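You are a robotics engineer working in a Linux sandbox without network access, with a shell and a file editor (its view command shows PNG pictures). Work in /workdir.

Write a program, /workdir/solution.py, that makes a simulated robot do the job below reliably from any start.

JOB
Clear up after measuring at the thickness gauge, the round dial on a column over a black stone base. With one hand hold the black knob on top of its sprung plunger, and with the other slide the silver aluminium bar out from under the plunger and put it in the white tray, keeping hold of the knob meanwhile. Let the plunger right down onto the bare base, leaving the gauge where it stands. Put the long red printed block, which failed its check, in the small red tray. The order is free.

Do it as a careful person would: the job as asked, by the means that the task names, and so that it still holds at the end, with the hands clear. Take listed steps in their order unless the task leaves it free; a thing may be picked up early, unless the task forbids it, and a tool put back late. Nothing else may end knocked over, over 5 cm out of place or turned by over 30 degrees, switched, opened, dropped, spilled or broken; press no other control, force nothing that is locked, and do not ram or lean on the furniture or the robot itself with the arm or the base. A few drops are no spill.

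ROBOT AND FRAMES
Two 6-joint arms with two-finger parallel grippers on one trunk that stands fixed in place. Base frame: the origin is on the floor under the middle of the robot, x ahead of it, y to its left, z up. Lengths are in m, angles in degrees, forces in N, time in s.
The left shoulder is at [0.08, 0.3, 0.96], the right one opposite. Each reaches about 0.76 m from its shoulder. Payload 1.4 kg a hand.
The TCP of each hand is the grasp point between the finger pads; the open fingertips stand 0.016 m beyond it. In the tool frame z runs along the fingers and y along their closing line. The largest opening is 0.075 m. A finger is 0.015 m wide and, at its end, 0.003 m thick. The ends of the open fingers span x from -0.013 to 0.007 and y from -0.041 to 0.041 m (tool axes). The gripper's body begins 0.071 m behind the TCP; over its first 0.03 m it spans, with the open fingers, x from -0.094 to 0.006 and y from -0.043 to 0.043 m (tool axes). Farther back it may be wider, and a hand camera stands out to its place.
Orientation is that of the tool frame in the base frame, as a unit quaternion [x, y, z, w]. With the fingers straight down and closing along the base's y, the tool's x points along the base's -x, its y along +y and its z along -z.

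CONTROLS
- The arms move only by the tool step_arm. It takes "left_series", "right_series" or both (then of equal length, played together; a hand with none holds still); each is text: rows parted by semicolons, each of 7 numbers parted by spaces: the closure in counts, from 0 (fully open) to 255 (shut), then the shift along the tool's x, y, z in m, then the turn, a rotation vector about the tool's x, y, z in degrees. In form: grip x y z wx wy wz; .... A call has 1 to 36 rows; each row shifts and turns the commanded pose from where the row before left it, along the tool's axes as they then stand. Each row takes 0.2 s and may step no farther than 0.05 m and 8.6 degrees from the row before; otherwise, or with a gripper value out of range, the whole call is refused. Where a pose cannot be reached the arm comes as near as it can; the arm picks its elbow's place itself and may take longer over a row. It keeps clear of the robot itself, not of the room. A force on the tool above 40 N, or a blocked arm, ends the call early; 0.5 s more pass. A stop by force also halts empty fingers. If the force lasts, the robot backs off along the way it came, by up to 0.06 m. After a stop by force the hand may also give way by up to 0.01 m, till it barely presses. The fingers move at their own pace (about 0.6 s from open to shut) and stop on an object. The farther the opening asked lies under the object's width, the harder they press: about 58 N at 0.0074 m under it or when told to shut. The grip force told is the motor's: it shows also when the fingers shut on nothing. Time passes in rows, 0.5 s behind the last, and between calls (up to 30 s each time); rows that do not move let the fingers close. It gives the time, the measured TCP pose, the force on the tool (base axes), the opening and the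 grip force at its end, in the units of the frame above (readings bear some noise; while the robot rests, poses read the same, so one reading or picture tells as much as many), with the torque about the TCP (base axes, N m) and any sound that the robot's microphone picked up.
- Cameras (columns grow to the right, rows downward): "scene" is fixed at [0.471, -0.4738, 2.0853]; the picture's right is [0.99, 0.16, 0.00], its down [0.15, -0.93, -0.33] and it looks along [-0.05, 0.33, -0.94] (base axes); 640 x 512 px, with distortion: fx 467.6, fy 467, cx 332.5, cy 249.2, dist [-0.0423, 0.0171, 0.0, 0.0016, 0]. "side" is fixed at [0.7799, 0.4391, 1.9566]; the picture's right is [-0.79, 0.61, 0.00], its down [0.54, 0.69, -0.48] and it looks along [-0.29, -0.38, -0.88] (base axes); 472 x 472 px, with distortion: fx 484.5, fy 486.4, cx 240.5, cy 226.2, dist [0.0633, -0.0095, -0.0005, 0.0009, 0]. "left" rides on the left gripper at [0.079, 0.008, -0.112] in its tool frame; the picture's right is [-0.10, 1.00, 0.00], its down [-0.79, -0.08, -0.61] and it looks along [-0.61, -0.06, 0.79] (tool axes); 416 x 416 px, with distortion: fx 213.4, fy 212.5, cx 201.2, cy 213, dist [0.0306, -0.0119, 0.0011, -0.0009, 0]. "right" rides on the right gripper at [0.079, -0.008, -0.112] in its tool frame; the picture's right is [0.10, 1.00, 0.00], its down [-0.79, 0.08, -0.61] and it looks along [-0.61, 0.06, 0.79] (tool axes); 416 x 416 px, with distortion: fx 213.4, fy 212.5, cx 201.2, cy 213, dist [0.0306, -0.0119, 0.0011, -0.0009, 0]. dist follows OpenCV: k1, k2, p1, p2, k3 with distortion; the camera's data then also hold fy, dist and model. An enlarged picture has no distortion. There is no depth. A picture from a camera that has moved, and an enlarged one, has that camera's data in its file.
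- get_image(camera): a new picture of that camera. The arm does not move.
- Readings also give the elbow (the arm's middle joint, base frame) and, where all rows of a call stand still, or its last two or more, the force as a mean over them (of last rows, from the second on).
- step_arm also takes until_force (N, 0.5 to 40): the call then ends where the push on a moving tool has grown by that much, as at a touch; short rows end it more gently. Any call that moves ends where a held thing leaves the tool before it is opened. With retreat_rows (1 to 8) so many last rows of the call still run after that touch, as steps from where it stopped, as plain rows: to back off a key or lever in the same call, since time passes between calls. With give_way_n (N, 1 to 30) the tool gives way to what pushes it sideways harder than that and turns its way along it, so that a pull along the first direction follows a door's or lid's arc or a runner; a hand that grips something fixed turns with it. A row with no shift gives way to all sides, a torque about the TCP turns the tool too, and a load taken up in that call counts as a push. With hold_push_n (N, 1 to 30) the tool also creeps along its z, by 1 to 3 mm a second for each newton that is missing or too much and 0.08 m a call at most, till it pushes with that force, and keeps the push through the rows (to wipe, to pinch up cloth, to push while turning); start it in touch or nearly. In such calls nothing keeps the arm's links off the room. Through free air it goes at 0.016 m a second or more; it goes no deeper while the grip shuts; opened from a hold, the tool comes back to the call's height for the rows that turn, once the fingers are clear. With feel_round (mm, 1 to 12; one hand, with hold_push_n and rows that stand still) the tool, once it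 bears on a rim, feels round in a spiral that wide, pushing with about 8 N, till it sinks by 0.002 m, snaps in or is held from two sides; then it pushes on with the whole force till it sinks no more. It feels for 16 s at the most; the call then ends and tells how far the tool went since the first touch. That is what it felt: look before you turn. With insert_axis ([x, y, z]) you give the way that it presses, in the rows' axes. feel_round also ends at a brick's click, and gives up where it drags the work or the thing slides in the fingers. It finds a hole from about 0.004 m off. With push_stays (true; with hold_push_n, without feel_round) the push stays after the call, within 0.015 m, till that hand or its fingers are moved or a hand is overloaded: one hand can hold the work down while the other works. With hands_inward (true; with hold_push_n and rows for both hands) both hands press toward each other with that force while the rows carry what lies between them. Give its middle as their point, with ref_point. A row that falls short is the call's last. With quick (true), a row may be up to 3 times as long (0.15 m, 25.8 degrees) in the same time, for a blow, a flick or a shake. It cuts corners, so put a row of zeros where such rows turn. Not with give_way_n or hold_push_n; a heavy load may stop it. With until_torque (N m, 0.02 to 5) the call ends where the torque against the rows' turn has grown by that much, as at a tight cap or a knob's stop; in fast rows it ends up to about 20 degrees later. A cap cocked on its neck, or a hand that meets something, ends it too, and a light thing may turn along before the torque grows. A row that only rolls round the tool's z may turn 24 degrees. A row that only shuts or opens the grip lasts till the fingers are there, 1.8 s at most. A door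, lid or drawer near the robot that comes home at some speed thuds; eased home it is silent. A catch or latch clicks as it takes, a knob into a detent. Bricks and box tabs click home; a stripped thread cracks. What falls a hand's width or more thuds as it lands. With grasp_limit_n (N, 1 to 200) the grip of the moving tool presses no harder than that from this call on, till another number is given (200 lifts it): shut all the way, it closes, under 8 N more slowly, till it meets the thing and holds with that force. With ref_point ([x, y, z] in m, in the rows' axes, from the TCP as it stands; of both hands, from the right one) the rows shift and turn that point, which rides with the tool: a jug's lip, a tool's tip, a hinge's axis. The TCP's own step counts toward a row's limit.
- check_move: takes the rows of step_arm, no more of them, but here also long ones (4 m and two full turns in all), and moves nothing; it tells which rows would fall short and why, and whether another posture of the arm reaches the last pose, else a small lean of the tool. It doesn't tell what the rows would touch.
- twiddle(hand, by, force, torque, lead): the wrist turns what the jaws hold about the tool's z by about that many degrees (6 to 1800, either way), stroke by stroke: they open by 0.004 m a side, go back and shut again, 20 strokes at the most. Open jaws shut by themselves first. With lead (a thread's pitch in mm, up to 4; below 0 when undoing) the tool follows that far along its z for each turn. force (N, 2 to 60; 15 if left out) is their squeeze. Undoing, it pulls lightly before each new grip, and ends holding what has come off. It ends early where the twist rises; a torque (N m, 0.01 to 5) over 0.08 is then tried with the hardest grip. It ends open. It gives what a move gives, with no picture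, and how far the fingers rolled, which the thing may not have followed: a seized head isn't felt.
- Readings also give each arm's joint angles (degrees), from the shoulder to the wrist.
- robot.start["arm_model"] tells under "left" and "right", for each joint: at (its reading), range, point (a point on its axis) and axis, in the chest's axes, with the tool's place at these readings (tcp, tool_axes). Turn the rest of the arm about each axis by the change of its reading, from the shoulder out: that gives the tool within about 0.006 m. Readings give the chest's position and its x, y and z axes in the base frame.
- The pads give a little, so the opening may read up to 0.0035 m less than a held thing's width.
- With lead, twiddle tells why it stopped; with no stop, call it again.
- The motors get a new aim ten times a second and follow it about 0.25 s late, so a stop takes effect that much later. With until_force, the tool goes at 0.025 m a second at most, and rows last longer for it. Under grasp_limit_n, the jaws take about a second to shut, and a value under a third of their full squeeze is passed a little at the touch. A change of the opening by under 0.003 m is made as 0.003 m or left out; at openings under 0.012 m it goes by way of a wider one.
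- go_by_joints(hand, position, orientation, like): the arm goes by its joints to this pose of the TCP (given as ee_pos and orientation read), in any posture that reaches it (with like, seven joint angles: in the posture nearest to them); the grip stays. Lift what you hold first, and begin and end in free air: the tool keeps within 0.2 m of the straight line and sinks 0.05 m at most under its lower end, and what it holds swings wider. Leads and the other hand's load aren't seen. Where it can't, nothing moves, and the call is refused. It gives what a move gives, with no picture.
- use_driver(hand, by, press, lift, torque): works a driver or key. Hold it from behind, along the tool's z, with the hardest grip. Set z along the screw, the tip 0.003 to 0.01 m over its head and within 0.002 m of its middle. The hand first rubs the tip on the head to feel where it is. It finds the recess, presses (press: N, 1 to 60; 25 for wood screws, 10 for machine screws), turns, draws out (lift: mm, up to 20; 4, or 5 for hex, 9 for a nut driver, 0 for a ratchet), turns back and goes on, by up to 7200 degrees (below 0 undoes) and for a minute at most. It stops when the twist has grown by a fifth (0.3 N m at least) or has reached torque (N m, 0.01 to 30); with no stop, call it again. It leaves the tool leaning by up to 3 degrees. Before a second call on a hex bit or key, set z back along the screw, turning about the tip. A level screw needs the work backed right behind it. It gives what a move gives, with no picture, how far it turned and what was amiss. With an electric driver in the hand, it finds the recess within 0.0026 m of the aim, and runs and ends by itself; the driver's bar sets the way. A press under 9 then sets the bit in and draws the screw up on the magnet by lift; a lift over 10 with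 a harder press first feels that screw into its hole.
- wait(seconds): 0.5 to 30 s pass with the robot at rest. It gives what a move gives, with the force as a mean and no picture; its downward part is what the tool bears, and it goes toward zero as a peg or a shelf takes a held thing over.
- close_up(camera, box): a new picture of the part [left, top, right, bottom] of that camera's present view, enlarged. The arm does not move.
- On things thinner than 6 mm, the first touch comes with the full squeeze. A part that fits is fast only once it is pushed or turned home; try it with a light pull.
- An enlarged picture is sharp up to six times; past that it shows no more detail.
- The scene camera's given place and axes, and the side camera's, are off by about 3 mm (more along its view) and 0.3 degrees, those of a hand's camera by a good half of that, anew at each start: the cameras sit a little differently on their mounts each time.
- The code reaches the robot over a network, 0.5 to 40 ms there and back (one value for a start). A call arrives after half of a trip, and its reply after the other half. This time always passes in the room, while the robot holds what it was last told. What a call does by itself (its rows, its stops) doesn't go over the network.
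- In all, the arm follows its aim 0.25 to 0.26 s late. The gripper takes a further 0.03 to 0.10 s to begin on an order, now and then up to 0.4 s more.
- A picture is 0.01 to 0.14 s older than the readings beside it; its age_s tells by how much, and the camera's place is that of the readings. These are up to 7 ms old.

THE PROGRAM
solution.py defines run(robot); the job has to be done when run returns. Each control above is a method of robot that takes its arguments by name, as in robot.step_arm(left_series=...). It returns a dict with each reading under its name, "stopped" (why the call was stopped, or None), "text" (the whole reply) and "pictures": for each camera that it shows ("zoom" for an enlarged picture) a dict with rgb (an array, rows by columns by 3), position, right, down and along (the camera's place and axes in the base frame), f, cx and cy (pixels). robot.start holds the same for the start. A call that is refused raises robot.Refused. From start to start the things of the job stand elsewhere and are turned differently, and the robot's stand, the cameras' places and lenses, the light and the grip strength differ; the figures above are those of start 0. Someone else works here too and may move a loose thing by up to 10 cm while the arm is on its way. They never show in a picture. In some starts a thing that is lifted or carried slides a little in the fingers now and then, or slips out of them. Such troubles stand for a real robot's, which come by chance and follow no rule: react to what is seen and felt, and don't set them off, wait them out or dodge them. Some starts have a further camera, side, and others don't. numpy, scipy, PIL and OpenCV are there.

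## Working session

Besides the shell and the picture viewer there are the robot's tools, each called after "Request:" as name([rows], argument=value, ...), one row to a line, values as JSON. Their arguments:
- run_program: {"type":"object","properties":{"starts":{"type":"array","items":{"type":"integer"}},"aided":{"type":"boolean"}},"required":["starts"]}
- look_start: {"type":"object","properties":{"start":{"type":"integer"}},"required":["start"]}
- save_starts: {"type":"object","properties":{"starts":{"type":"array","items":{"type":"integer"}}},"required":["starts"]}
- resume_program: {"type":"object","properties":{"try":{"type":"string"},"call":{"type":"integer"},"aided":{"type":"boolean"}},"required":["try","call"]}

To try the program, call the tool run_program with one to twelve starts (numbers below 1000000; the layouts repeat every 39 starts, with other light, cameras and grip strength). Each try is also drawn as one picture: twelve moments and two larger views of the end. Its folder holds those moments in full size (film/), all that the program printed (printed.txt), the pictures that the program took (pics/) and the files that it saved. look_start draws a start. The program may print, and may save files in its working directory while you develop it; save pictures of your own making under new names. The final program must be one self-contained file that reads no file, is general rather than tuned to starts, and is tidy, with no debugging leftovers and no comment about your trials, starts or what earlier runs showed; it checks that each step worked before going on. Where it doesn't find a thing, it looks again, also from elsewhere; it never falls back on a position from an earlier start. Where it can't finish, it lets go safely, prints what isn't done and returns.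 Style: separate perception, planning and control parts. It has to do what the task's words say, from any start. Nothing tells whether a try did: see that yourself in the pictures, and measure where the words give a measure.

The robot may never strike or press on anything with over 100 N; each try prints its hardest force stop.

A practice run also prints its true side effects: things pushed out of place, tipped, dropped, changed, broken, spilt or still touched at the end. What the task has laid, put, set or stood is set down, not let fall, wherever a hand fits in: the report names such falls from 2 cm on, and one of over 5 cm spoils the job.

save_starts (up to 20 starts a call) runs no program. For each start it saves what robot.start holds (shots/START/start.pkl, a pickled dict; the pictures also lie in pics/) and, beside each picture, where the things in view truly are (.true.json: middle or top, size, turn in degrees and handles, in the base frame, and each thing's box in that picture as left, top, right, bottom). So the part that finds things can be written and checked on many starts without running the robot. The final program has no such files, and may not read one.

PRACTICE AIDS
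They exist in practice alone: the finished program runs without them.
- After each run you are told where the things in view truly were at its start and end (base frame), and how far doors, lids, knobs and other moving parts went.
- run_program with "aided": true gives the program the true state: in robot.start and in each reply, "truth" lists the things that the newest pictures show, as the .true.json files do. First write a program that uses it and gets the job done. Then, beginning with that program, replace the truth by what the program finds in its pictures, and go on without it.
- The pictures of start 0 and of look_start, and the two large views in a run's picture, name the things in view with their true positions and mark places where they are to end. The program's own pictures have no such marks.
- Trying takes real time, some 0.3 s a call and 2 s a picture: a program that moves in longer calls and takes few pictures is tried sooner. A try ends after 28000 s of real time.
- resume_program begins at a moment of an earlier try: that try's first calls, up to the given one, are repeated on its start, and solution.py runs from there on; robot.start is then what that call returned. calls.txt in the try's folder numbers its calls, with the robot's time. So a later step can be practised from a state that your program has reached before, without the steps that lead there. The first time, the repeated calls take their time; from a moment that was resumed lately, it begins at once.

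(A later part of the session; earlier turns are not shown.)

View /workdir/view/m1.png

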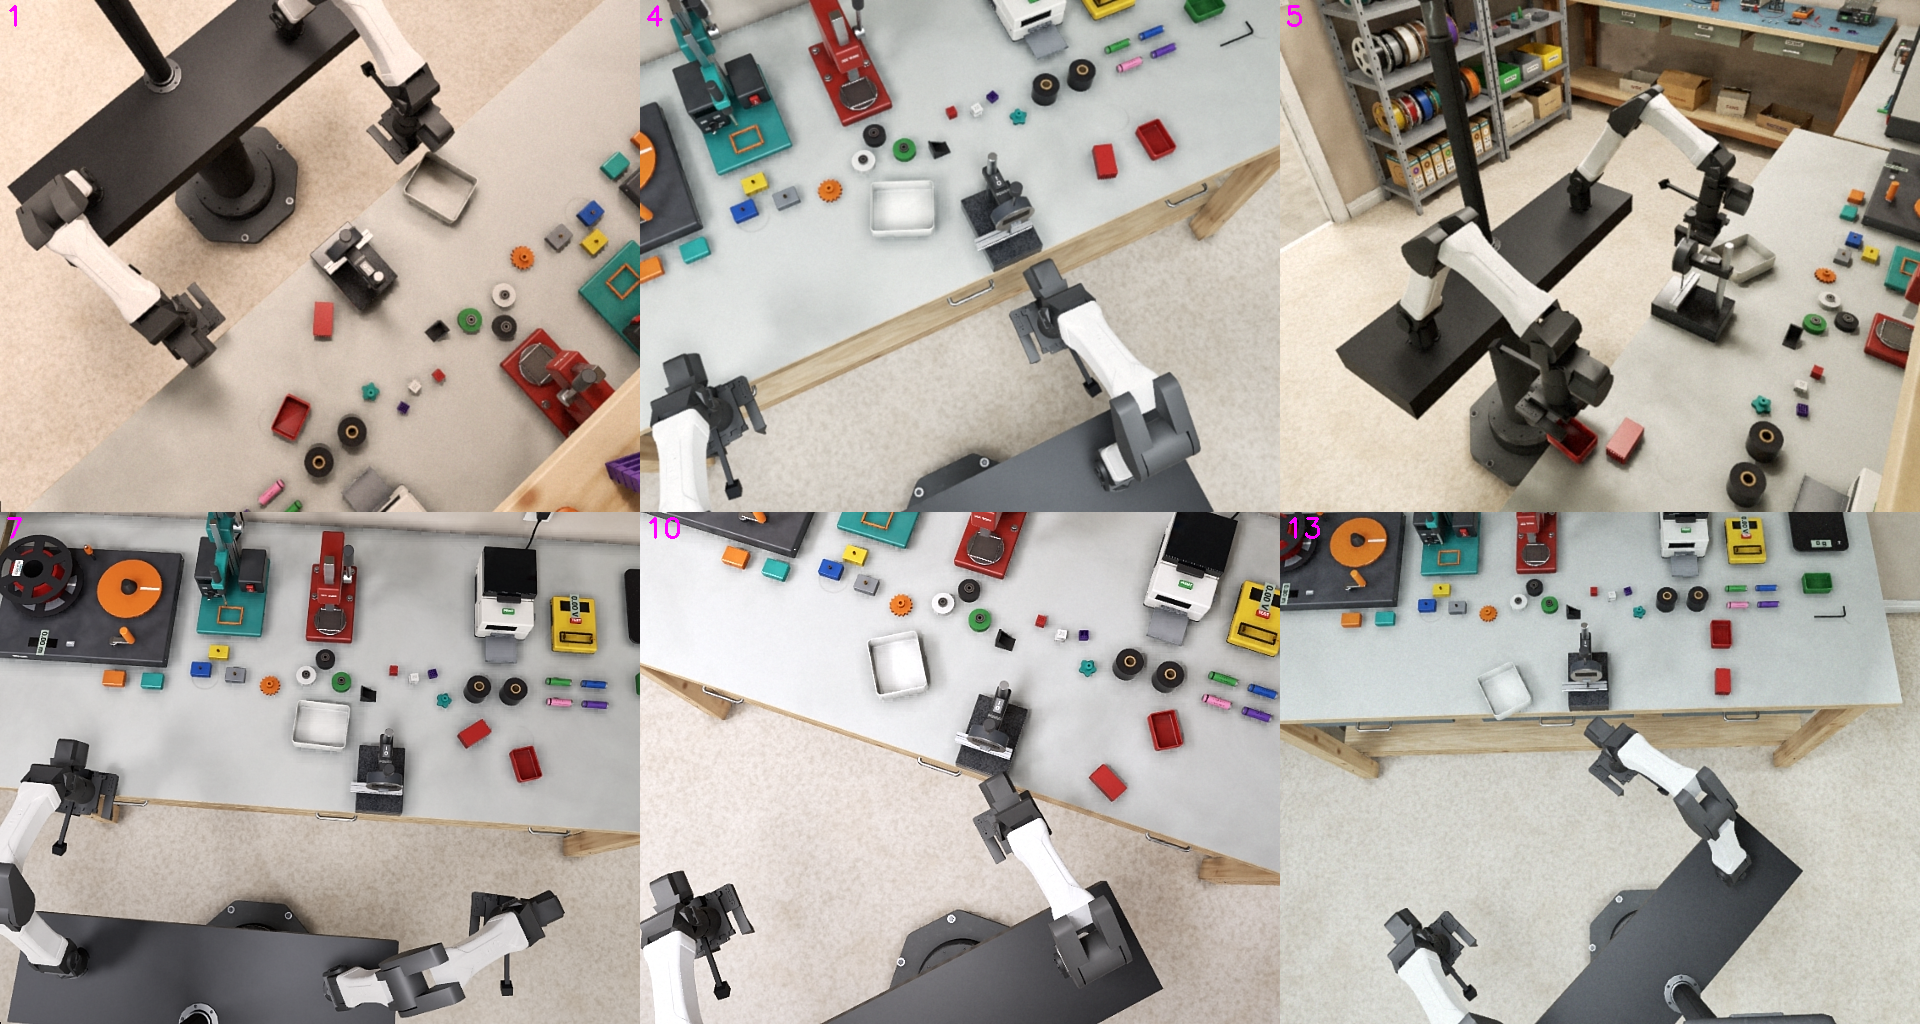

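View /workdir/view/m2.png

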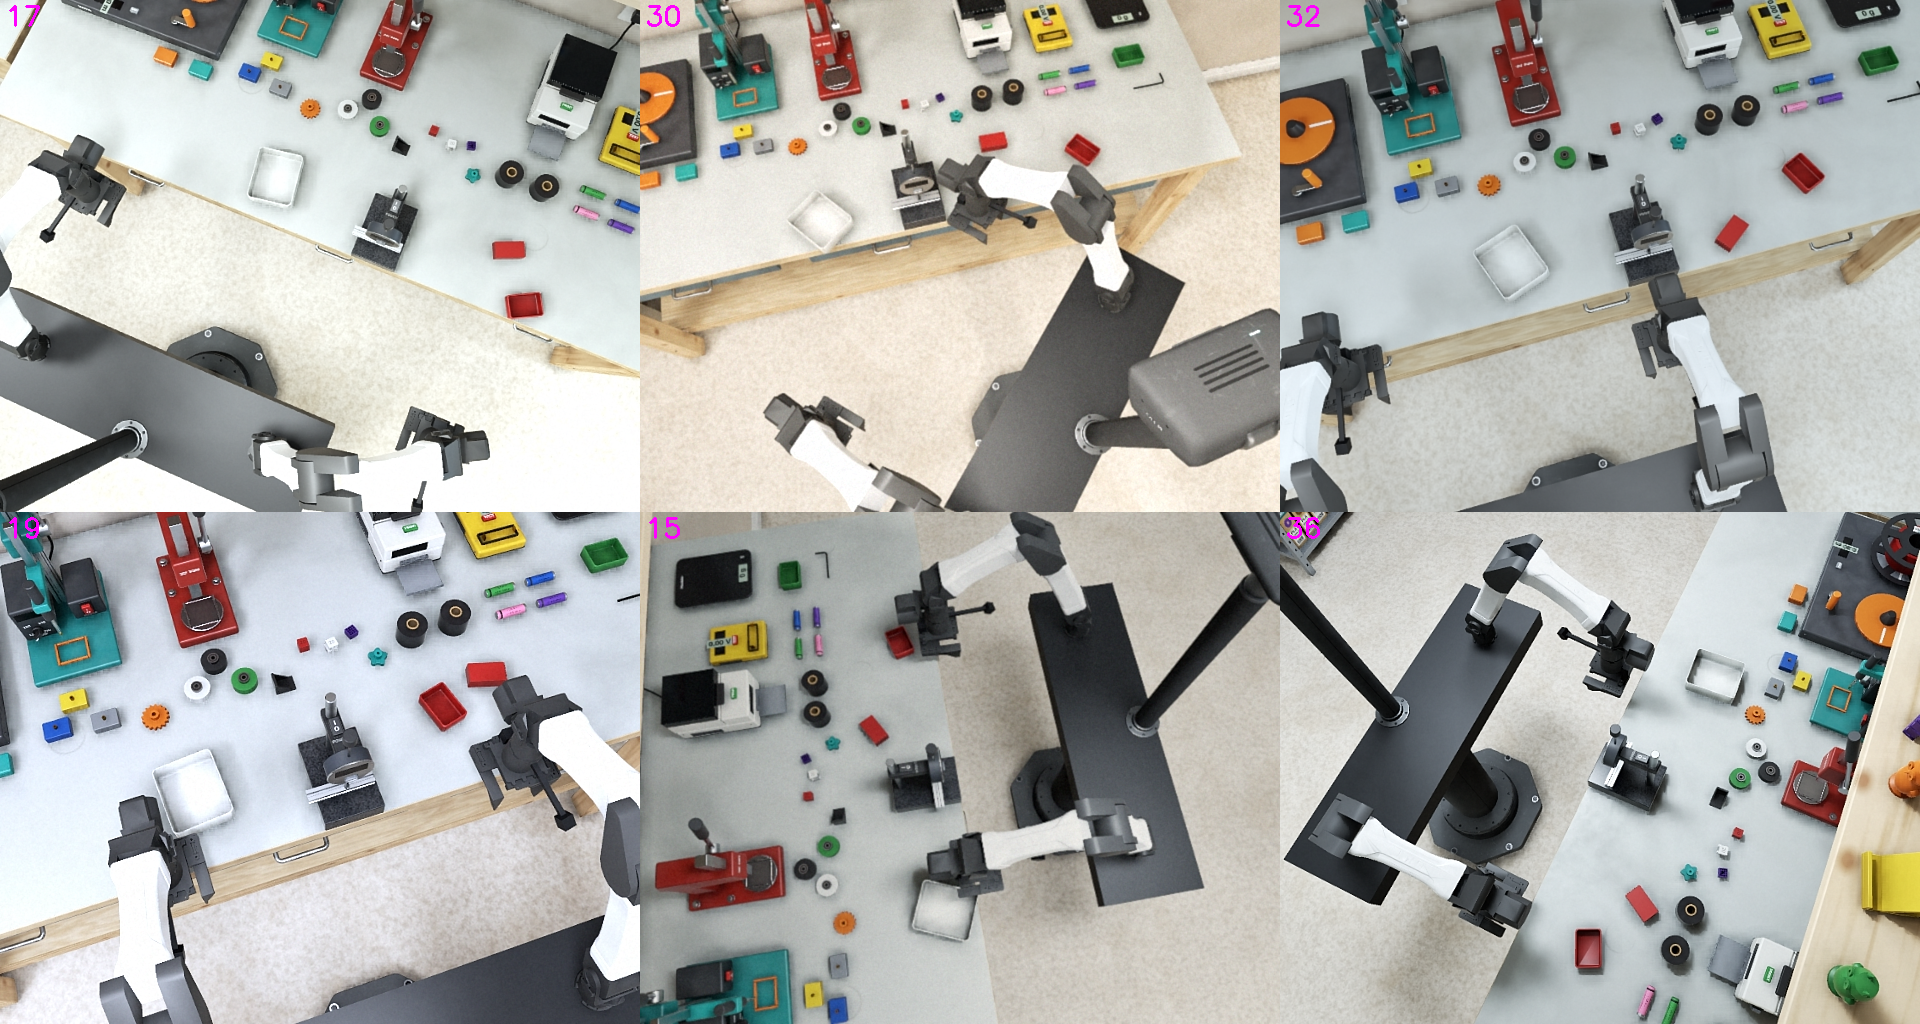

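View /workdir/view/m3.png

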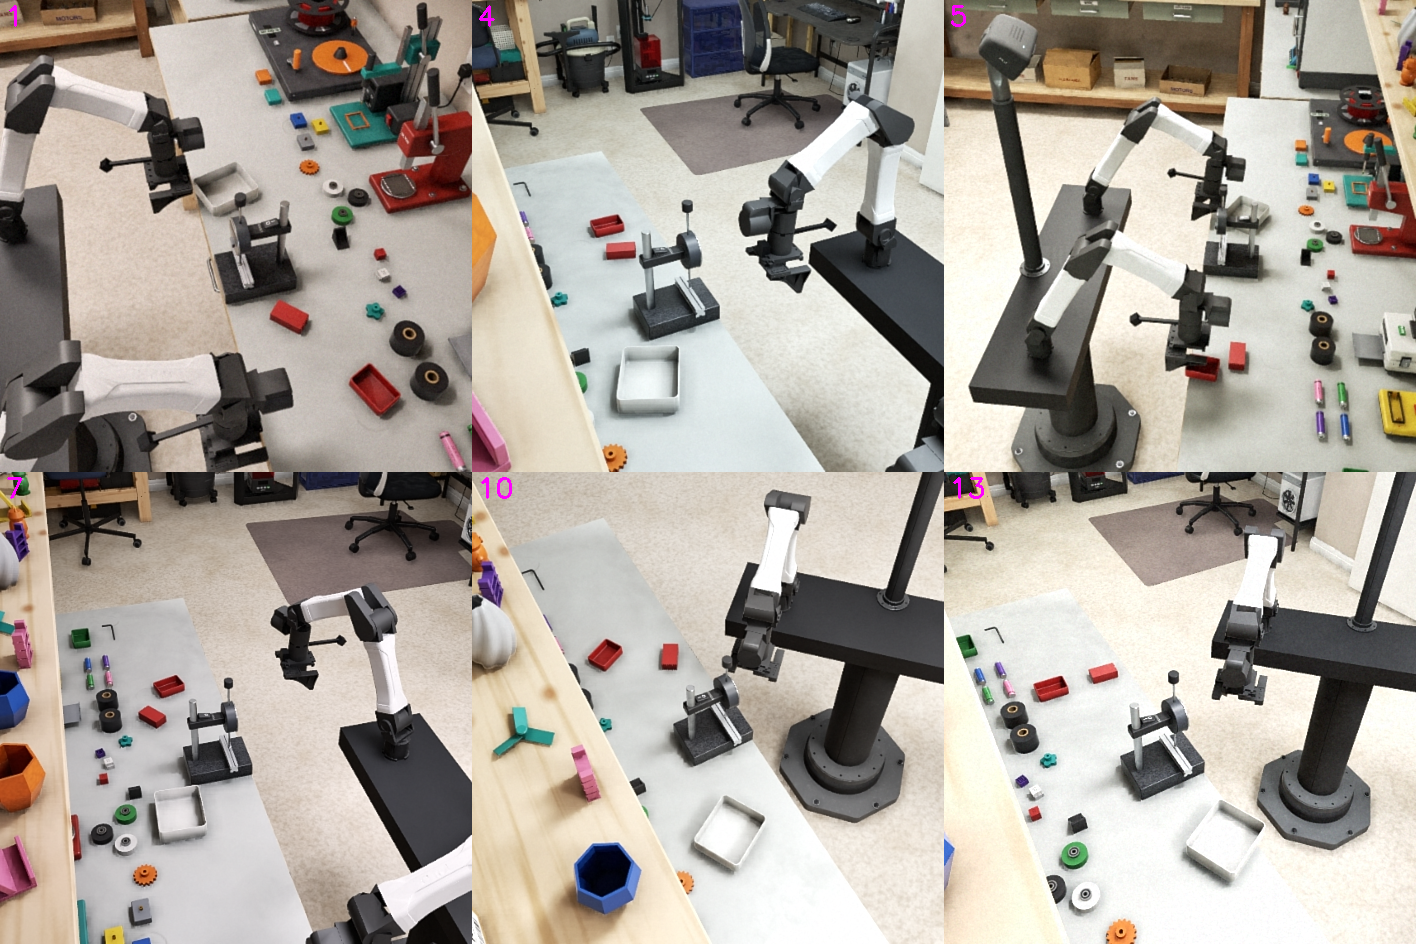

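```bash
cd /workdir; cat > solution.py <<'E'
import numpy as np, cv2, pickle, time
def proj(p,X):
    d=np.array(X)-p['position']; z=d@p['along']
    return np.array([p['cx']+p['f']*(d@p['right'])/z, p['cy']+p['f']*(d@p['down'])/z]),z
def run(robot):
    T={t['name']:t for t in robot.start['truth']} if isinstance(robot.start['truth'],list) else robot.start['truth']
    print(type(robot.start['truth']), dir(robot))
    g=T['thickness gauge']['centre']; g=[g[0],g[1],1.0]
    for cam in ('scene','side'):
        p=robot.start['pictures'][cam]
        uv,z=proj(p,g); r=0.17*p['f']/z
        t=time.time()
        R=robot.close_up(camera=cam,box=[int(uv[0]-r),int(uv[1]-r),int(uv[0]+r),int(uv[1]+r)])
        print(time.time()-t,[int(uv[0]-r),int(uv[1]-r),int(uv[0]+r),int(uv[1]+r)],R['text'],list(R))
        print({a:(b if a!='rgb' else b.shape) for a,b in R['pictures']['zoom'].items()})
    R=robot.check_move(left_series='0 0 0 -0.2 0 0 0; 0 -0.5 0 0 0 0 0')
    print(R)
    R=robot.step_arm(left_series=';'.join(['0 0 0 -0.04 0 0 0']*5),right_series=';'.join(['0 0 0 -0.04 0 0 0']*5))
    print(R['text'],list(R),list(R['pictures']))
    R=robot.wait(seconds=0.5)
    print(R['text'])
    R=robot.get_image(camera='left')
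    print(R['text'],list(R))
    R=robot.close_up(camera='left',box=[0,0,416,416])
    print({a:(b if a!='rgb' else b.shape) for a,b in R['pictures']['zoom'].items()})
    R=robot.close_up(camera='scene',box=[0,0,640,512])
    print({a:(b if a!='rgb' else b.shape) for a,b in R['pictures']['zoom'].items()})
E
```

```text
(no output)
```

Request:
run_program(starts=[4], aided=true)

```text
start 4: the program ran to its end; ended at 3 s after 8 calls; force stops 0; side effects: none; picture: runs/003_start4/film.png
truly, at the start (base frame, m): thickness gauge lifting knob middle [0.547, -0.32, 1.087], slid to 0.0195 (shut 0.0, open 0.04); profile offcut middle [0.552, -0.31, 0.91], turned -90.0 degrees; flake tray middle [0.699, -0.152, 0.88], turned -23.0 degrees; rough printed block middle [0.622, -0.587, 0.872], turned 72.0 degrees; red parts tray middle [0.621, -0.712, 0.873], turned 180.0 degrees; thickness gauge zero button middle [0.53, -0.32, 1.003], slid to -0.0 (shut 0.0, open 0.003); thickness gauge middle [0.58, -0.32, 0.975], turned -90.0 degrees; assembly bench swatches drawer middle [0.696, 0.33, 0.745], slid to 0.0 (shut 0.0, open 0.33); thickness gauge power switch middle [0.61, -0.32, 1.037], turned to -12.0 degrees (shut -12.0, open 12.0); flexible printed bumper middle [0.8, 0.27, 0.87]; flexible printed bumper middle [0.8, 0.37, 0.87]; assembly bench fittings drawer middle [0.696, -0.22, 0.745], slid to 0.0 (shut 0.0, open 0.33)
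truly, at the end (base frame, m): thickness gauge lifting knob middle [0.547, -0.32, 1.087], slid to 0.0195 (shut 0.0, open 0.04); profile offcut middle [0.552, -0.31, 0.91], turned -90.0 degrees; flake tray middle [0.699, -0.152, 0.88], turned -23.0 degrees; rough printed block middle [0.622, -0.587, 0.872], turned 72.0 degrees; red parts tray middle [0.621, -0.712, 0.873], turned 180.0 degrees; thickness gauge zero button middle [0.53, -0.32, 1.003], slid to -0.0 (shut 0.0, open 0.003); thickness gauge middle [0.58, -0.32, 0.975], turned -90.0 degrees; thickness gauge power switch middle [0.61, -0.32, 1.037], turned to -12.0 degrees (shut -12.0, open 12.0); assembly bench swatches drawer middle [0.696, 0.33, 0.745], slid to 0.0 (shut 0.0, open 0.33); flexible printed bumper middle [0.8, 0.27, 0.87]; flexible printed bumper middle [0.8, 0.37, 0.87]
truly, parts that move: thickness gauge lifting knob slides from 0 (shut) to 40 (open) mm: 19.5 at the start, 19.5 to 19.5 on the way, 19.5 at the end; thickness gauge zero button slides from 0 (shut) to 3 (open) mm: -0 at the start, -0 to -0 on the way, -0 at the end; assembly bench swatches drawer slides from 0 (shut) to 330 (open) mm: 0 at the start, 0 to 0 on the way, 0 at the end; thickness gauge power switch turns from -12 (shut) to 12 (open) degrees: -12 at the start, -12 to -12 on the way, -12 at the end; assembly bench fittings drawer slides from 0 (shut) to 330 (open) mm: 0 at the start, 0 to 0 on the way, 0 at the end
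7, -0.02]
right_grip_width: 0.0751
right_grip_force: 0.0
right_joint angles: [-0.3, 4.5, 0.0, 88.4, 87.6, 89.5, -0.3]
right_elbow: [0.101, -0.3001, 1.223]
right hand out of reach, approached as far as the arm can: row 4 (row 4: joint 4 at its end (1 is at the shoulder); short by 0.014 m and 0.0 degrees)
left joints allow a turn about the tool's z of: [120.0, -120.0]
right joints allow a turn about the tool's z of: [110.0, -110.0]
chest position: [-0.0001, -0.0, 0.9601]
chest axes: [[1.0, 0.0, 0.0], [0.0, 1.0, 0.0], [0.0, 0.0, 1.0]] ['stopped', 'text', 't', 'left_ee_pos', 'left_orientation', 'left_contact_force', 'left_moment', 'left_grip_width', 'left_grip_force', 'left_joint angles', 'left_elbow', 'left hand out of reach, approached as far as the arm can', 'right_ee_pos', 'right_orientation', 'right_contact_force', 'right_moment', 'right_grip_width', 'right_grip_force', 'right_joint angles', 'right_elbow', 'right hand out of reach, approached as far as the arm can', "left joints allow a turn about the tool's z of", "right joints allow a turn about the tool's z of", 'chest position', 'chest axes', 'truth', 'pictures'] []
t: 2.5
left_ee_pos: [0.3962, 0.2976, 1.0082]
left_orientation: [0.004, 1.0, -0.004, -0.001]
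left_contact_force: [-2.8, 0.3, -2.8]
left_mean force: [-1.31, -0.26, -1.85]
left_moment: [0.01, -0.04, 0.02]
left_grip_width: 0.0751
left_grip_force: 0.0
left_joint angles: [0.2, 25.4, 0.0, 66.9, 87.8, 89.6, -0.3]
left_elbow: [0.1931, 0.2991, 1.1979]
right_ee_pos: [0.3027, -0.3, 1.0311]
right_orientation: [0.0, 1.0, 0.004, -0.003]
right_contact_force: [-2.5, -0.1, -1.8]
right_mean force: [-3.46, 0.07, -2.23]
right_moment: [-0.01, -0.01, -0.04]
right_grip_width: 0.0751
right_grip_force: 0.1
right_joint angles: [-0.3, 4.5, 0.0, 88.3, 87.6, 89.5, -0.3]
right_elbow: [0.101, -0.3001, 1.223]
chest position: [-0.0001, -0.0, 0.9601]
chest axes: [[1.0, 0.0, 0.0], [0.0, 1.0, 0.0], [0.0, 0.0, 1.0]]
taken ['stopped', 'text', 'taken', 'truth', 'pictures']
{'position': array([0.318 , 0.3072, 1.1208]), 'right': array([ 0.1073,  0.9942, -0.0065]), 'down': array([ 0.7875, -0.081 ,  0.6109]), 'along': array([ 0.6069, -0.0707, -0.7917]), 'f': 215.2, 'cx': 200.2, 'cy': 214.0, 'age_s': 0.037, 'rgb': (416, 416, 3)}
{'position': array([ 0.1629, -0.0575,  2.1278]), 'right': array([-0.4262, -0.9046,  0.    ]), 'down': array([-0.8527,  0.4017, -0.334 ]), 'along': array([ 0.3021, -0.1423, -0.9426]), 'f': 640.6, 'cx': 333.5, 'cy': 249.0, 'age_s': 0.028, 'rgb': (512, 640, 3)}
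```

```bash
cd /workdir; ls -R runs/003_start4 | head -40; head -c 3500 runs/003_start4/printed.txt; cat runs/003_start4/calls.txt | cut -c1-200
```

```text
runs/003_start4:
calls.txt
film
film.png
pics
printed.txt
solution.py

runs/003_start4/film:
00_0s.png
01_0s.png
02_0s.png
03_0s.png
04_0s.png
05_0s.png
06_3s.png
07_3s.png
08_3s.png
09_3s.png
10_3s.png
11_3s.png

runs/003_start4/pics:
000_left.json
000_left.png
000_right.json
000_right.png
000_scene.json
000_scene.png
000_side.json
000_side.png
001_zoom.json
001_zoom.png
002_zoom.json
002_zoom.png
006_left.json
006_left.png
007_zoom.json
007_zoom.png
008_zoom.json
<class 'list'> ['Refused', '__class__', '__delattr__', '__dict__', '__dir__', '__doc__', '__eq__', '__firstlineno__', '__format__', '__ge__', '__getattr__', '__getattribute__', '__getstate__', '__gt__', '__hash__', '__init__', '__init_subclass__', '__le__', '__lt__', '__module__', '__ne__', '__new__', '__reduce__', '__reduce_ex__', '__repr__', '__setattr__', '__sizeof__', '__static_attributes__', '__str__', '__subclasshook__', '__weakref__', '_answer', '_n', 'start']
0.747283935546875 [273, 113, 454, 294] 2.82 times; it has an f, cx and cy of its own ['stopped', 'text', '2.82 times; it has an f, cx and cy of its own', 'truth', 'pictures']
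{'position': array([ 0.1629, -0.0575,  2.1278]), 'right': array([-0.4262, -0.9046,  0.    ]), 'down': array([-0.8527,  0.4017, -0.334 ]), 'along': array([ 0.3021, -0.1423, -0.9426]), 'f': 1839.2, 'cx': 232.5, 'cy': 385.3, 'age_s': 0.044, 'rgb': (512, 640, 3)}
0.5377197265625 [118, 177, 283, 342] 2.87 times; it has an f, cx and cy of its own ['stopped', 'text', '2.87 times; it has an f, cx and cy of its own', 'truth', 'pictures']
{'position': array([0.9122, 0.5972, 1.7047]), 'right': array([-0.9088,  0.4172,  0.    ]), 'down': array([ 0.225 ,  0.4901, -0.8421]), 'along': array([-0.3514, -0.7653, -0.5393]), 'f': 1670.3, 'cx': 350.2, 'cy': 141.1, 'age_s': 0.041, 'rgb': (472, 472, 3)}
{'stopped': None, 'text': 'left hand would fall short: row 1, 2 (row 1: joint 4 at its end (1 is at the shoulder); short by 0.075 m and 0.0 degrees; no clear posture reaches the last pose from here)', 'left hand would fall short': 'row 1, 2 (row 1: joint 4 at its end (1 is at the shoulder); short by 0.075 m and 0.0 degrees; no clear posture reaches the last pose from here)', 'truth': [{'name': 'thickness gauge lifting knob', 'centre': [0.547, -0.32, 1.087], 'handles': [[0.547, -0.32, 1.124]], 'moves': 'slides', 'axis': [0.0, 0.0, 1.0], 'now': 0.0195, 'shut_open': [0.0, 0.04]}, {'name': 'profile offcut', 'centre': [0.552, -0.31, 0.91], 'size': [0.12, 0.02, 0.02], 'yaw': -90.0, 'tilt': 0, 'foot_top_z': [0.9, 0.92]}, {'name': 'flake tray', 'centre': [0.699, -0.152, 0.88], 'size': [0.11, 0.13, 0.04], 'yaw': -23.0, 'tilt': 0, 'foot_top_z': [0.86, 0.9]}, {'name': 'rough printed block', 'centre': [0.622, -0.587, 0.872], 'size': [0.04, 0.07, 0.025], 'yaw': 72.0, 'tilt': 0, 'foot_top_z': [0.86, 0.885]}, {'name': 'red parts tray', 'centre': [0.621, -0.712, 0.873], 'size': [0.08, 0.056, 0.026], 'yaw': 180.0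, 'tilt': 0, 'foot_top_z': [0.86, 0.886]}, {'name': 'thickness gauge zero button', 'centre': [0.53, -0.32, 1.003], 'handles': [[0.527, -0.32, 1.003]], 'moves': 'slides', 'axis': [1.0, 0.0, 0.0], 'now': -0.0, 'shut_open': [0.0, 0.003]}, {'name': 'thickness gauge', 'centre': [0.58, -0.32, 0.975], 'size': [0.11, 0.16, 0.23], 'yaw': -90.0, 'tilt': 0, 'foot_top_z': [0.86, 1.09]}, {'name': 'assembly bench swatches drawer', 'centre': [0.696, 0.33, 0.745], 'handles': [[0.5, 0.33, 0.75]], 'moves': 'slides', 'axis': [-1.0, 0.0, 0.0], 'now': 0.0, 'shut_open': [0.0, 0.33]}, {'name': 'thickness gauge power switch', 'centre': [0.61, -0.32, 1.037], 'handles': [[0.618, -0.32, 1.043]], 'moves': 'turns', 'axis': [0.0, 1.0, 0.0], 'pivot': [0.61, -0.32, 1.035], 'now': -12.0, 'shut_open': [-12.0, 12.0]}, {'name': 'flexible printed bumper', 'centre': [0.8, 0.27, 0.87], 'corners': [[0.782, 0.244, 0.873], [0.818, 0.244, 0.867], [0.818, 0.296, 0.867], [0.782, 0.296, 0.873]], 'top_z': 0.88}, {'name': 'flexible printed bumper', 'centre': [0.8, 0.37, 0.87], 'cor1 0.0 s close_up
2 0.1 s close_up
3 0.1 s check_move
4 1.4 s step_arm
5 2.5 s wait
6 2.5 s get_image
7 2.5 s close_up
8 2.5 s close_up
```

```bash
cd /workdir; python3 -c "
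import cv2,numpy as np
a=cv2.imread('runs/003_start4/pics/001_zoom.png');b=cv2.imread('runs/003_start4/pics/002_zoom.png')
b=cv2.resize(b,(1024,1024),interpolation=cv2.INTER_CUBIC);a=cv2.resize(a[:,64:576],(1024,1024),interpolation=cv2.INTER_CUBIC)
cv2.imwrite('view/a.png',np.hstack([a,b]))"
```

```text
(no output)
```

View /workdir/view/a.png

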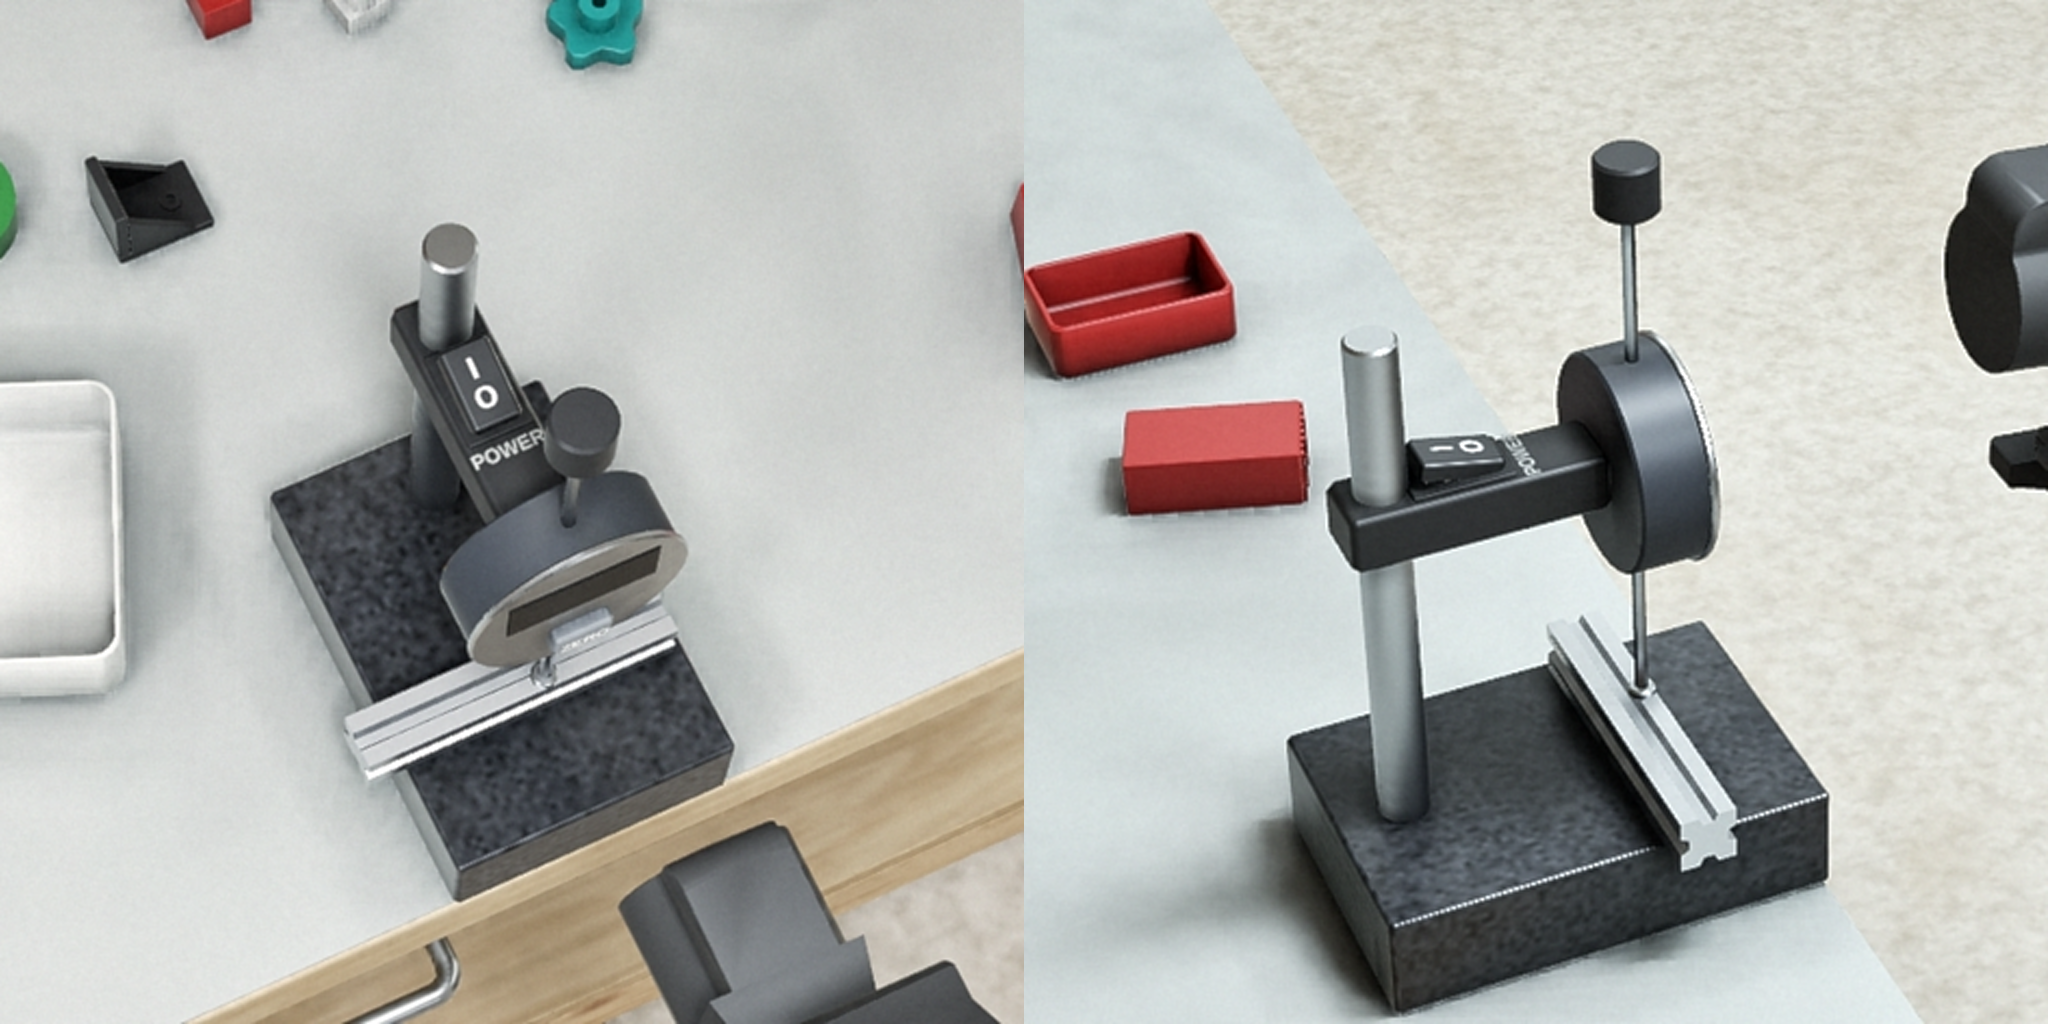

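View /workdir/runs/003_start4/film.png

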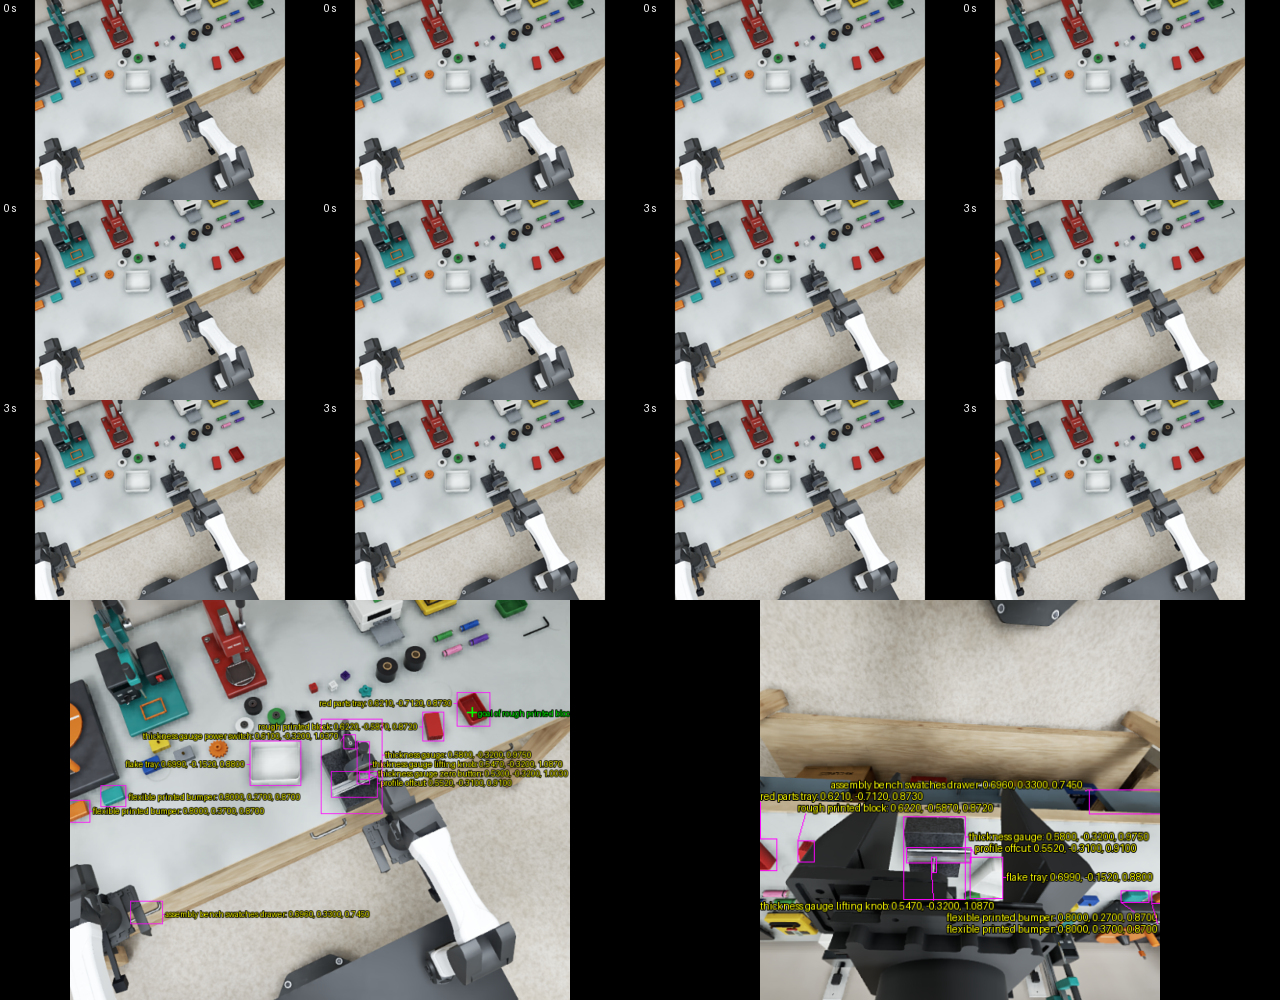

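```bash
mkdir -p /workdir/dev; cd /workdir/dev; cat > kin0.py <<'E'
import pickle,numpy as np,json,glob
from scipy.spatial.transform import Rotation as Rot
def load(s): return pickle.load(open(f'/workdir/shots/{s}/start.pkl','rb'))
def truth(s):
    T={}
    for f in glob.glob(f'/workdir/shots/{s}/pics/*.true.json'):
        for t in json.load(open(f))['things']: T[t['name']]=t
    return T
def fk(m,q):
    T=np.eye(4);pts=[];axs=[]
    for a,p,ax,qq in zip(m['at'],m['point'],m['axis'],q):
        p=np.array(p);ax=np.array(ax)
        pts.append(T[:3,:3]@p+T[:3,3]);axs.append(T[:3,:3]@ax)
        if not ax.any(): continue
        R=Rot.from_rotvec(ax/np.linalg.norm(ax)*np.radians(qq-a)).as_matrix()
        M=np.eye(4);M[:3,:3]=R;M[:3,3]=p-R@p
        T=T@M
    return T[:3,:3]@m['tcp']+T[:3,3],T[:3,:3]@np.array(m['tool_axes']).T,np.array(pts),np.array(axs)
if __name__=='__main__':
    np.set_printoptions(precision=4,suppress=True,linewidth=150)
    for s,h in ((0,'left'),(0,'right'),(7,'right'),(4,'right')):
        m=load(s)['arm_model'][h]
        print(s,h,m['at'])
        p,R,pts,axs=fk(m,[0,0,0,90,0,90,0]);print(p,R.T.ravel());print(np.hstack([pts,axs]))
    m=load(0)['arm_model']['left']
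    from scipy.optimize import minimize
    f=lambda x:-np.linalg.norm(fk(m,[0,90,0,x[0],x[1],x[2],x[3]])[0]-[0.08,0.3,0])
    r=minimize(f,[20,0,90,0],bounds=[(2,175),(-88,88),(2,178),(-118,118)]);print(r.x,r.fun)
    r=minimize(lambda x:f([x[0],x[1],x[2],90]),[20,0,90],bounds=[(2,175),(-88,88),(2,178)]);print(r.x,r.fun)
E
python3 kin0.py
```

```text
0 left [-0.26, 26.71, 0.0, 93.09, 60.09, 90.4, -0.27]
[0.5653 0.3    0.28  ] [ 0.      0.0001 -1.      0.      1.      0.      1.     -0.      0.    ]
[[ 0.06    0.3    -0.0409  0.      0.     -1.    ]
 [ 0.08    0.3     0.      0.      1.      0.    ]
 [ 0.08    0.3     0.      0.      0.      0.    ]
 [ 0.08    0.3     0.2639  0.      1.     -0.    ]
 [ 0.325   0.3     0.3241  0.      1.      0.    ]
 [ 0.3991  0.3     0.3635  0.     -0.      1.    ]
 [ 0.4343  0.3     0.3241 -1.      0.     -0.    ]]
0 right [0.26, 26.7, 0.0, 93.38, 59.83, 90.44, -0.24]
[ 0.5653 -0.3     0.28  ] [ 0.0001 -0.0001 -1.      0.0001  1.     -0.0001  1.     -0.0001  0.0001]
[[ 0.06   -0.3    -0.0409  0.      0.      1.    ]
 [ 0.08   -0.3     0.      0.      1.      0.    ]
 [ 0.08   -0.3     0.      0.      0.      0.    ]
 [ 0.08   -0.2999  0.264   0.      1.      0.    ]
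 [ 0.325  -0.3     0.324   0.      1.     -0.    ]
 [ 0.399  -0.3     0.3635  0.     -0.     -1.    ]
 [ 0.4343 -0.3     0.3241  1.     -0.0001  0.0001]]
7 right [-62.0, 23.19, 0.0, 97.03, 58.33, 89.79, -61.78]
[ 0.5653 -0.3     0.28  ] [-0.      0.     -1.     -0.0001  1.     -0.      1.      0.     -0.    ]
[[ 0.06   -0.3    -0.0409  0.      0.      1.    ]
 [ 0.08   -0.3     0.     -0.      1.      0.    ]
 [ 0.08   -0.3     0.      0.      0.      0.    ]
 [ 0.0799 -0.3     0.264  -0.      1.     -0.    ]
 [ 0.325  -0.3     0.324  -0.      1.     -0.    ]
 [ 0.399  -0.3     0.3636 -0.0001  0.0001 -1.    ]
 [ 0.4343 -0.3     0.324   1.      0.     -0.    ]]
4 right [-0.23, 8.07, 0.0, 118.41, 54.21, 89.5, -0.27]
[ 0.5653 -0.3     0.28  ] [ 0.  0. -1. -0.  1.  0.  1.  0.  0.]
[[ 0.06   -0.3    -0.0409  0.      0.      1.    ]
 [ 0.08   -0.3     0.     -0.      1.      0.    ]
 [ 0.08   -0.3     0.      0.      0.      0.    ]
 [ 0.0799 -0.3     0.264  -0.      1.      0.    ]
 [ 0.325  -0.2999  0.324  -0.      1.      0.    ]
 [ 0.399  -0.3     0.3635 -0.0001  0.     -1.    ]
 [ 0.4343 -0.2999  0.3241  1.      0.      0.    ]]
[ 13.7885 -24.1179  88.9856  -3.9735] -0.7605747232155002
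[ 13.7579 -13.8802 104.7199] -0.7622887545288006
```

```bash
cd /workdir/dev; cat > base.py <<'E'
import numpy as np, cv2, pickle, time, json
from scipy.spatial.transform import Rotation as Rot
np.set_printoptions(precision=4,suppress=True,linewidth=170)
R0=np.array([[0,0,1.],[0,1,0],[-1,0,0]])
LO=np.array([-148,-88,2,-88,2,-118.]);HI=np.array([173,118,175,88,178,118.])
def rx(a): c,s=np.cos(a),np.sin(a); return np.array([[1,0,0],[0,c,-s],[0,s,c]])
def ry(a): c,s=np.cos(a),np.sin(a); return np.array([[c,0,s],[0,1,0],[-s,0,c]])
def rz(a): c,s=np.cos(a),np.sin(a); return np.array([[c,-s,0],[s,c,0],[0,0,1]])
def pose(R,p): T=np.eye(4);T[:3,:3]=R;T[:3,3]=p;return T
def fk(h,q,full=False):
    s=-1 if h=='left' else 1; q=np.radians(q)
    R=rz(s*q[0]); S=np.array([0.06,-0.3*s,0.96])+R@[0.02,0,0]
    R=R@ry(q[1]); E=S+R@[0,0,0.264]
    R=R@ry(q[2]-np.pi/2); P=E+R@[0.245,0,0.06]
    R=R@ry(q[3]); W=P+R@[0.074,0,0]; R4=R
    R=R@rz(-s*(q[4]-np.pi/2)); R5=R; R=R@rx(s*q[5])@R0
    T=pose(R,W+R@[0.044,0,0.1663])
    return (T,S,E,P,W,R4,R5) if full else T
def ik(h,T):
    s=-1 if h=='left' else 1
    W=T[:3,3]-T[:3,:3]@[0.044,0,0.1663]-[0.06,-0.3*s,0.96]
    yaw=np.arctan2(W[1],W[0]); N=rz(-yaw)@T[:3,:3]@R0.T
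    th=np.arctan2(-N[2,0],N[0,0]); ph=np.arcsin(np.clip(N[1,0],-1,1)); ro=np.arctan2(-N[1,2],N[1,1])
    r=np.hypot(W[0],W[1])-0.02-0.074*np.cos(th); z=W[2]+0.074*np.sin(th)
    a,b=0.264,np.hypot(0.245,0.06); d=np.hypot(r,z)
    c=(d*d-a*a-b*b)/(2*a*b)
    if abs(c)>1: return None
    e=np.arccos(c); q2=np.arctan2(r,z)-np.arctan2(b*np.sin(e),a+b*np.cos(e)); q3=e+np.arctan2(0.06,0.245)
    q=np.degrees([s*yaw,q2,q3,th-q2-q3+np.pi/2,np.pi/2-s*ph,s*ro])
    return q
def ok(q,m=0): return q is not None and (q>=LO+m).all() and (q<=HI-m).all()
def tool(az,pitch,roll=0): return rz(np.radians(az))@ry(np.radians(pitch))@rx(np.radians(roll))@R0
def rpose(r,h): return pose(Rot.from_quat(r[h+'_orientation']).as_matrix(),r[h+'_ee_pos'])
def rq(r,h): return np.delete(r[h+'_joint angles'],2)
def diff(A,B): return np.r_[(B[:3,3]-A[:3,3])*1000,np.degrees(Rot.from_matrix(B[:3,:3]@A[:3,:3].T).as_rotvec())]
class Arms:
    def __init__(s,robot):
        s.robot=robot;s.r=robot.start;s.cmd={h:rpose(s.r,h) for h in('left','right')};s.grip={'left':0,'right':0}
    def rows(s,h,Ts):
        out=[];A=s.cmd[h]
        for B in Ts:
            D=np.linalg.inv(A)@B
            out.append('%d %.5f %.5f %.5f %.3f %.3f %.3f'%(s.grip[h],*D[:3,3],*np.degrees(Rot.from_matrix(D[:3,:3]).as_rotvec())));A=B
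        s.cmd[h]=A
        return ';'.join(out)
    def play(s,h,Ts,**k):
        for i in range(0,len(Ts),36):
            s.r=s.robot.step_arm(**{h+'_series':s.rows(h,Ts[i:i+36])},**k)
            ex=[f'{a}: {b}' for a,b in s.r.items() if a=='stopped' and b or 'reach' in a or 'sound' in a]
            if ex: print('  !!',ex)
    def joint(s,h,q,step=0.035,**k):
        q0=ik(h,s.cmd[h]);q=np.array(q,float)
        for n in range(1,200):
            Ts=[fk(h,q0+(q-q0)*i/n) for i in range(n+1)]
            d=np.array([diff(a,b) for a,b in zip(Ts,Ts[1:])])
            if np.linalg.norm(d[:,:3],axis=1).max()<step*1000 and np.linalg.norm(d[:,3:],axis=1).max()<7: break
        s.play(h,Ts[1:],**k)
    def line(s,h,T,step=0.02,**k):
        A=s.cmd[h];d=diff(A,T);n=int(max(np.linalg.norm(d[:3])/1000/step,np.linalg.norm(d[3:])/6))+1
        s.play(h,[pose(Rot.from_rotvec(np.radians(d[3:])*i/n).as_matrix()@A[:3,:3],A[:3,3]+d[:3]/1000*i/n) for i in range(1,n+1)],**k)
    def rep(s,h,tag=''):
        print(tag,h,'t',s.r['t'],'err',np.round(diff(s.cmd[h],rpose(s.r,h)),1),'q',rq(s.r,h),'dq',np.round(rq(s.r,h)-ik(h,s.cmd[h]),1),'F',s.r[h+'_contact_force'])
def proj(p,X):
    d=np.array(X)-p['position']; z=d@p['along']
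    return np.array([p['cx']+p['f']*(d@p['right'])/z, p['cy']+p['f']*(d@p['down'])/z]),z
def zoom(robot,cam,p,X,rad):
    uv,z=proj(p,X); r=rad*p['f']/z; H,W=p['rgb'].shape[:2]
    return robot.close_up(camera=cam,box=[max(0,int(uv[0]-r)),max(0,int(uv[1]-r)),min(W,int(uv[0]+r)),min(H,int(uv[1]+r))])['pictures']['zoom']
E
cat > e1.py <<'E'
def run(robot):
    A=Arms(robot);T={t['name']:t for t in robot.start['truth']};log=[]
    def snap(h,tag):
        r=robot.close_up(camera=h,box=[0,0,416,416]);log.append((tag,h,{k:v for k,v in A.r.items() if k!='truth'},r['pictures']['zoom']))
    for h in('left','right'):
        print(h,diff(fk(h,rq(A.r,h)),rpose(A.r,h)))
        for i in range(2): A.play(h,[A.cmd[h]]);A.rep(h,'still')
        A.joint(h,[0,-15,110,55,90,0]);A.rep(h,'home')
        for i in range(2): A.play(h,[A.cmd[h]]);A.rep(h,'still')
    P=robot.start['pictures']
    # geometry views
    for q in ([0,5,95,0,90,0],[0,5,95,0,90,90],[0,5,95,0,90,-90]):
        A.joint('left',q);A.rep('left','geo')
        c=A.cmd['left']@[-0.02,0,-0.11,1]
        for cam in('scene','side'):
            log.append(('geo',cam,{k:v for k,v in A.r.items() if k!='truth'},zoom(robot,cam,P[cam],c[:3],0.17)))
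    A.joint('left',[0,-15,110,55,90,0])
    K=np.array(T['thickness gauge lifting knob']['handles'][0])
    for az,pi,d in((30,20,0.12),(30,20,0.06),(30,35,0.06),(50,10,0.06)):
        R=tool(az,pi);G=pose(R,K-d*R[:,2]);print(ik('right',G))
        if not ok(ik('right',G)): continue
        A.joint('right',ik('right',G));A.rep('right','knob');snap('right','knob')
    A.joint('right',[0,-15,110,55,90,0])
    B=np.array(T['profile offcut']['centre'])+[0,0.045,0]
    A.joint('left',ik('left',pose(tool(-90,40),B+[-0.05,0.15,0.13])))
    for az,pi,d in((-90,40,0.15),(-90,40,0.07)):
        R=tool(az,pi);G=pose(R,B-d*R[:,2]);print(ik('left',G))
        A.joint('left',ik('left',G));A.rep('left','bar');snap('left','bar')
    for i in range(3):
        e=diff(rpose(A.r,'left'),G);C=A.cmd['left']
        A.line('left',pose(Rot.from_rotvec(np.radians(e[3:])).as_matrix()@C[:3,:3],C[:3,3]+e[:3]/1000));print('corr',np.round(diff(G,rpose(A.r,'left')),1));A.rep('left')
    pickle.dump(log,open('e1.pkl','wb'))
E
cat base.py e1.py > ../solution.py; python3 -c "
from base import *
q=np.array([10,30,80,20,70,40.])
for h in('left','right'): print(ik(h,fk(h,q)))
for q in ([0,-15,110,55,90,0],[0,5,95,0,90,0]):print(fk('left',q))"
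```

```text
[10. 30. 80. 20. 70. 40.]
[10. 30. 80. 20. 70. 40.]
[[-0.866   0.      0.5     0.343 ]
 [ 0.      1.      0.      0.3   ]
 [-0.5     0.     -0.866   1.0233]
 [ 0.      0.      0.      1.    ]]
[[-0.1736  0.      0.9848  0.5837]
 [ 0.      1.      0.      0.3   ]
 [-0.9848  0.     -0.1736  1.1545]
 [ 0.      0.      0.      1.    ]]
```

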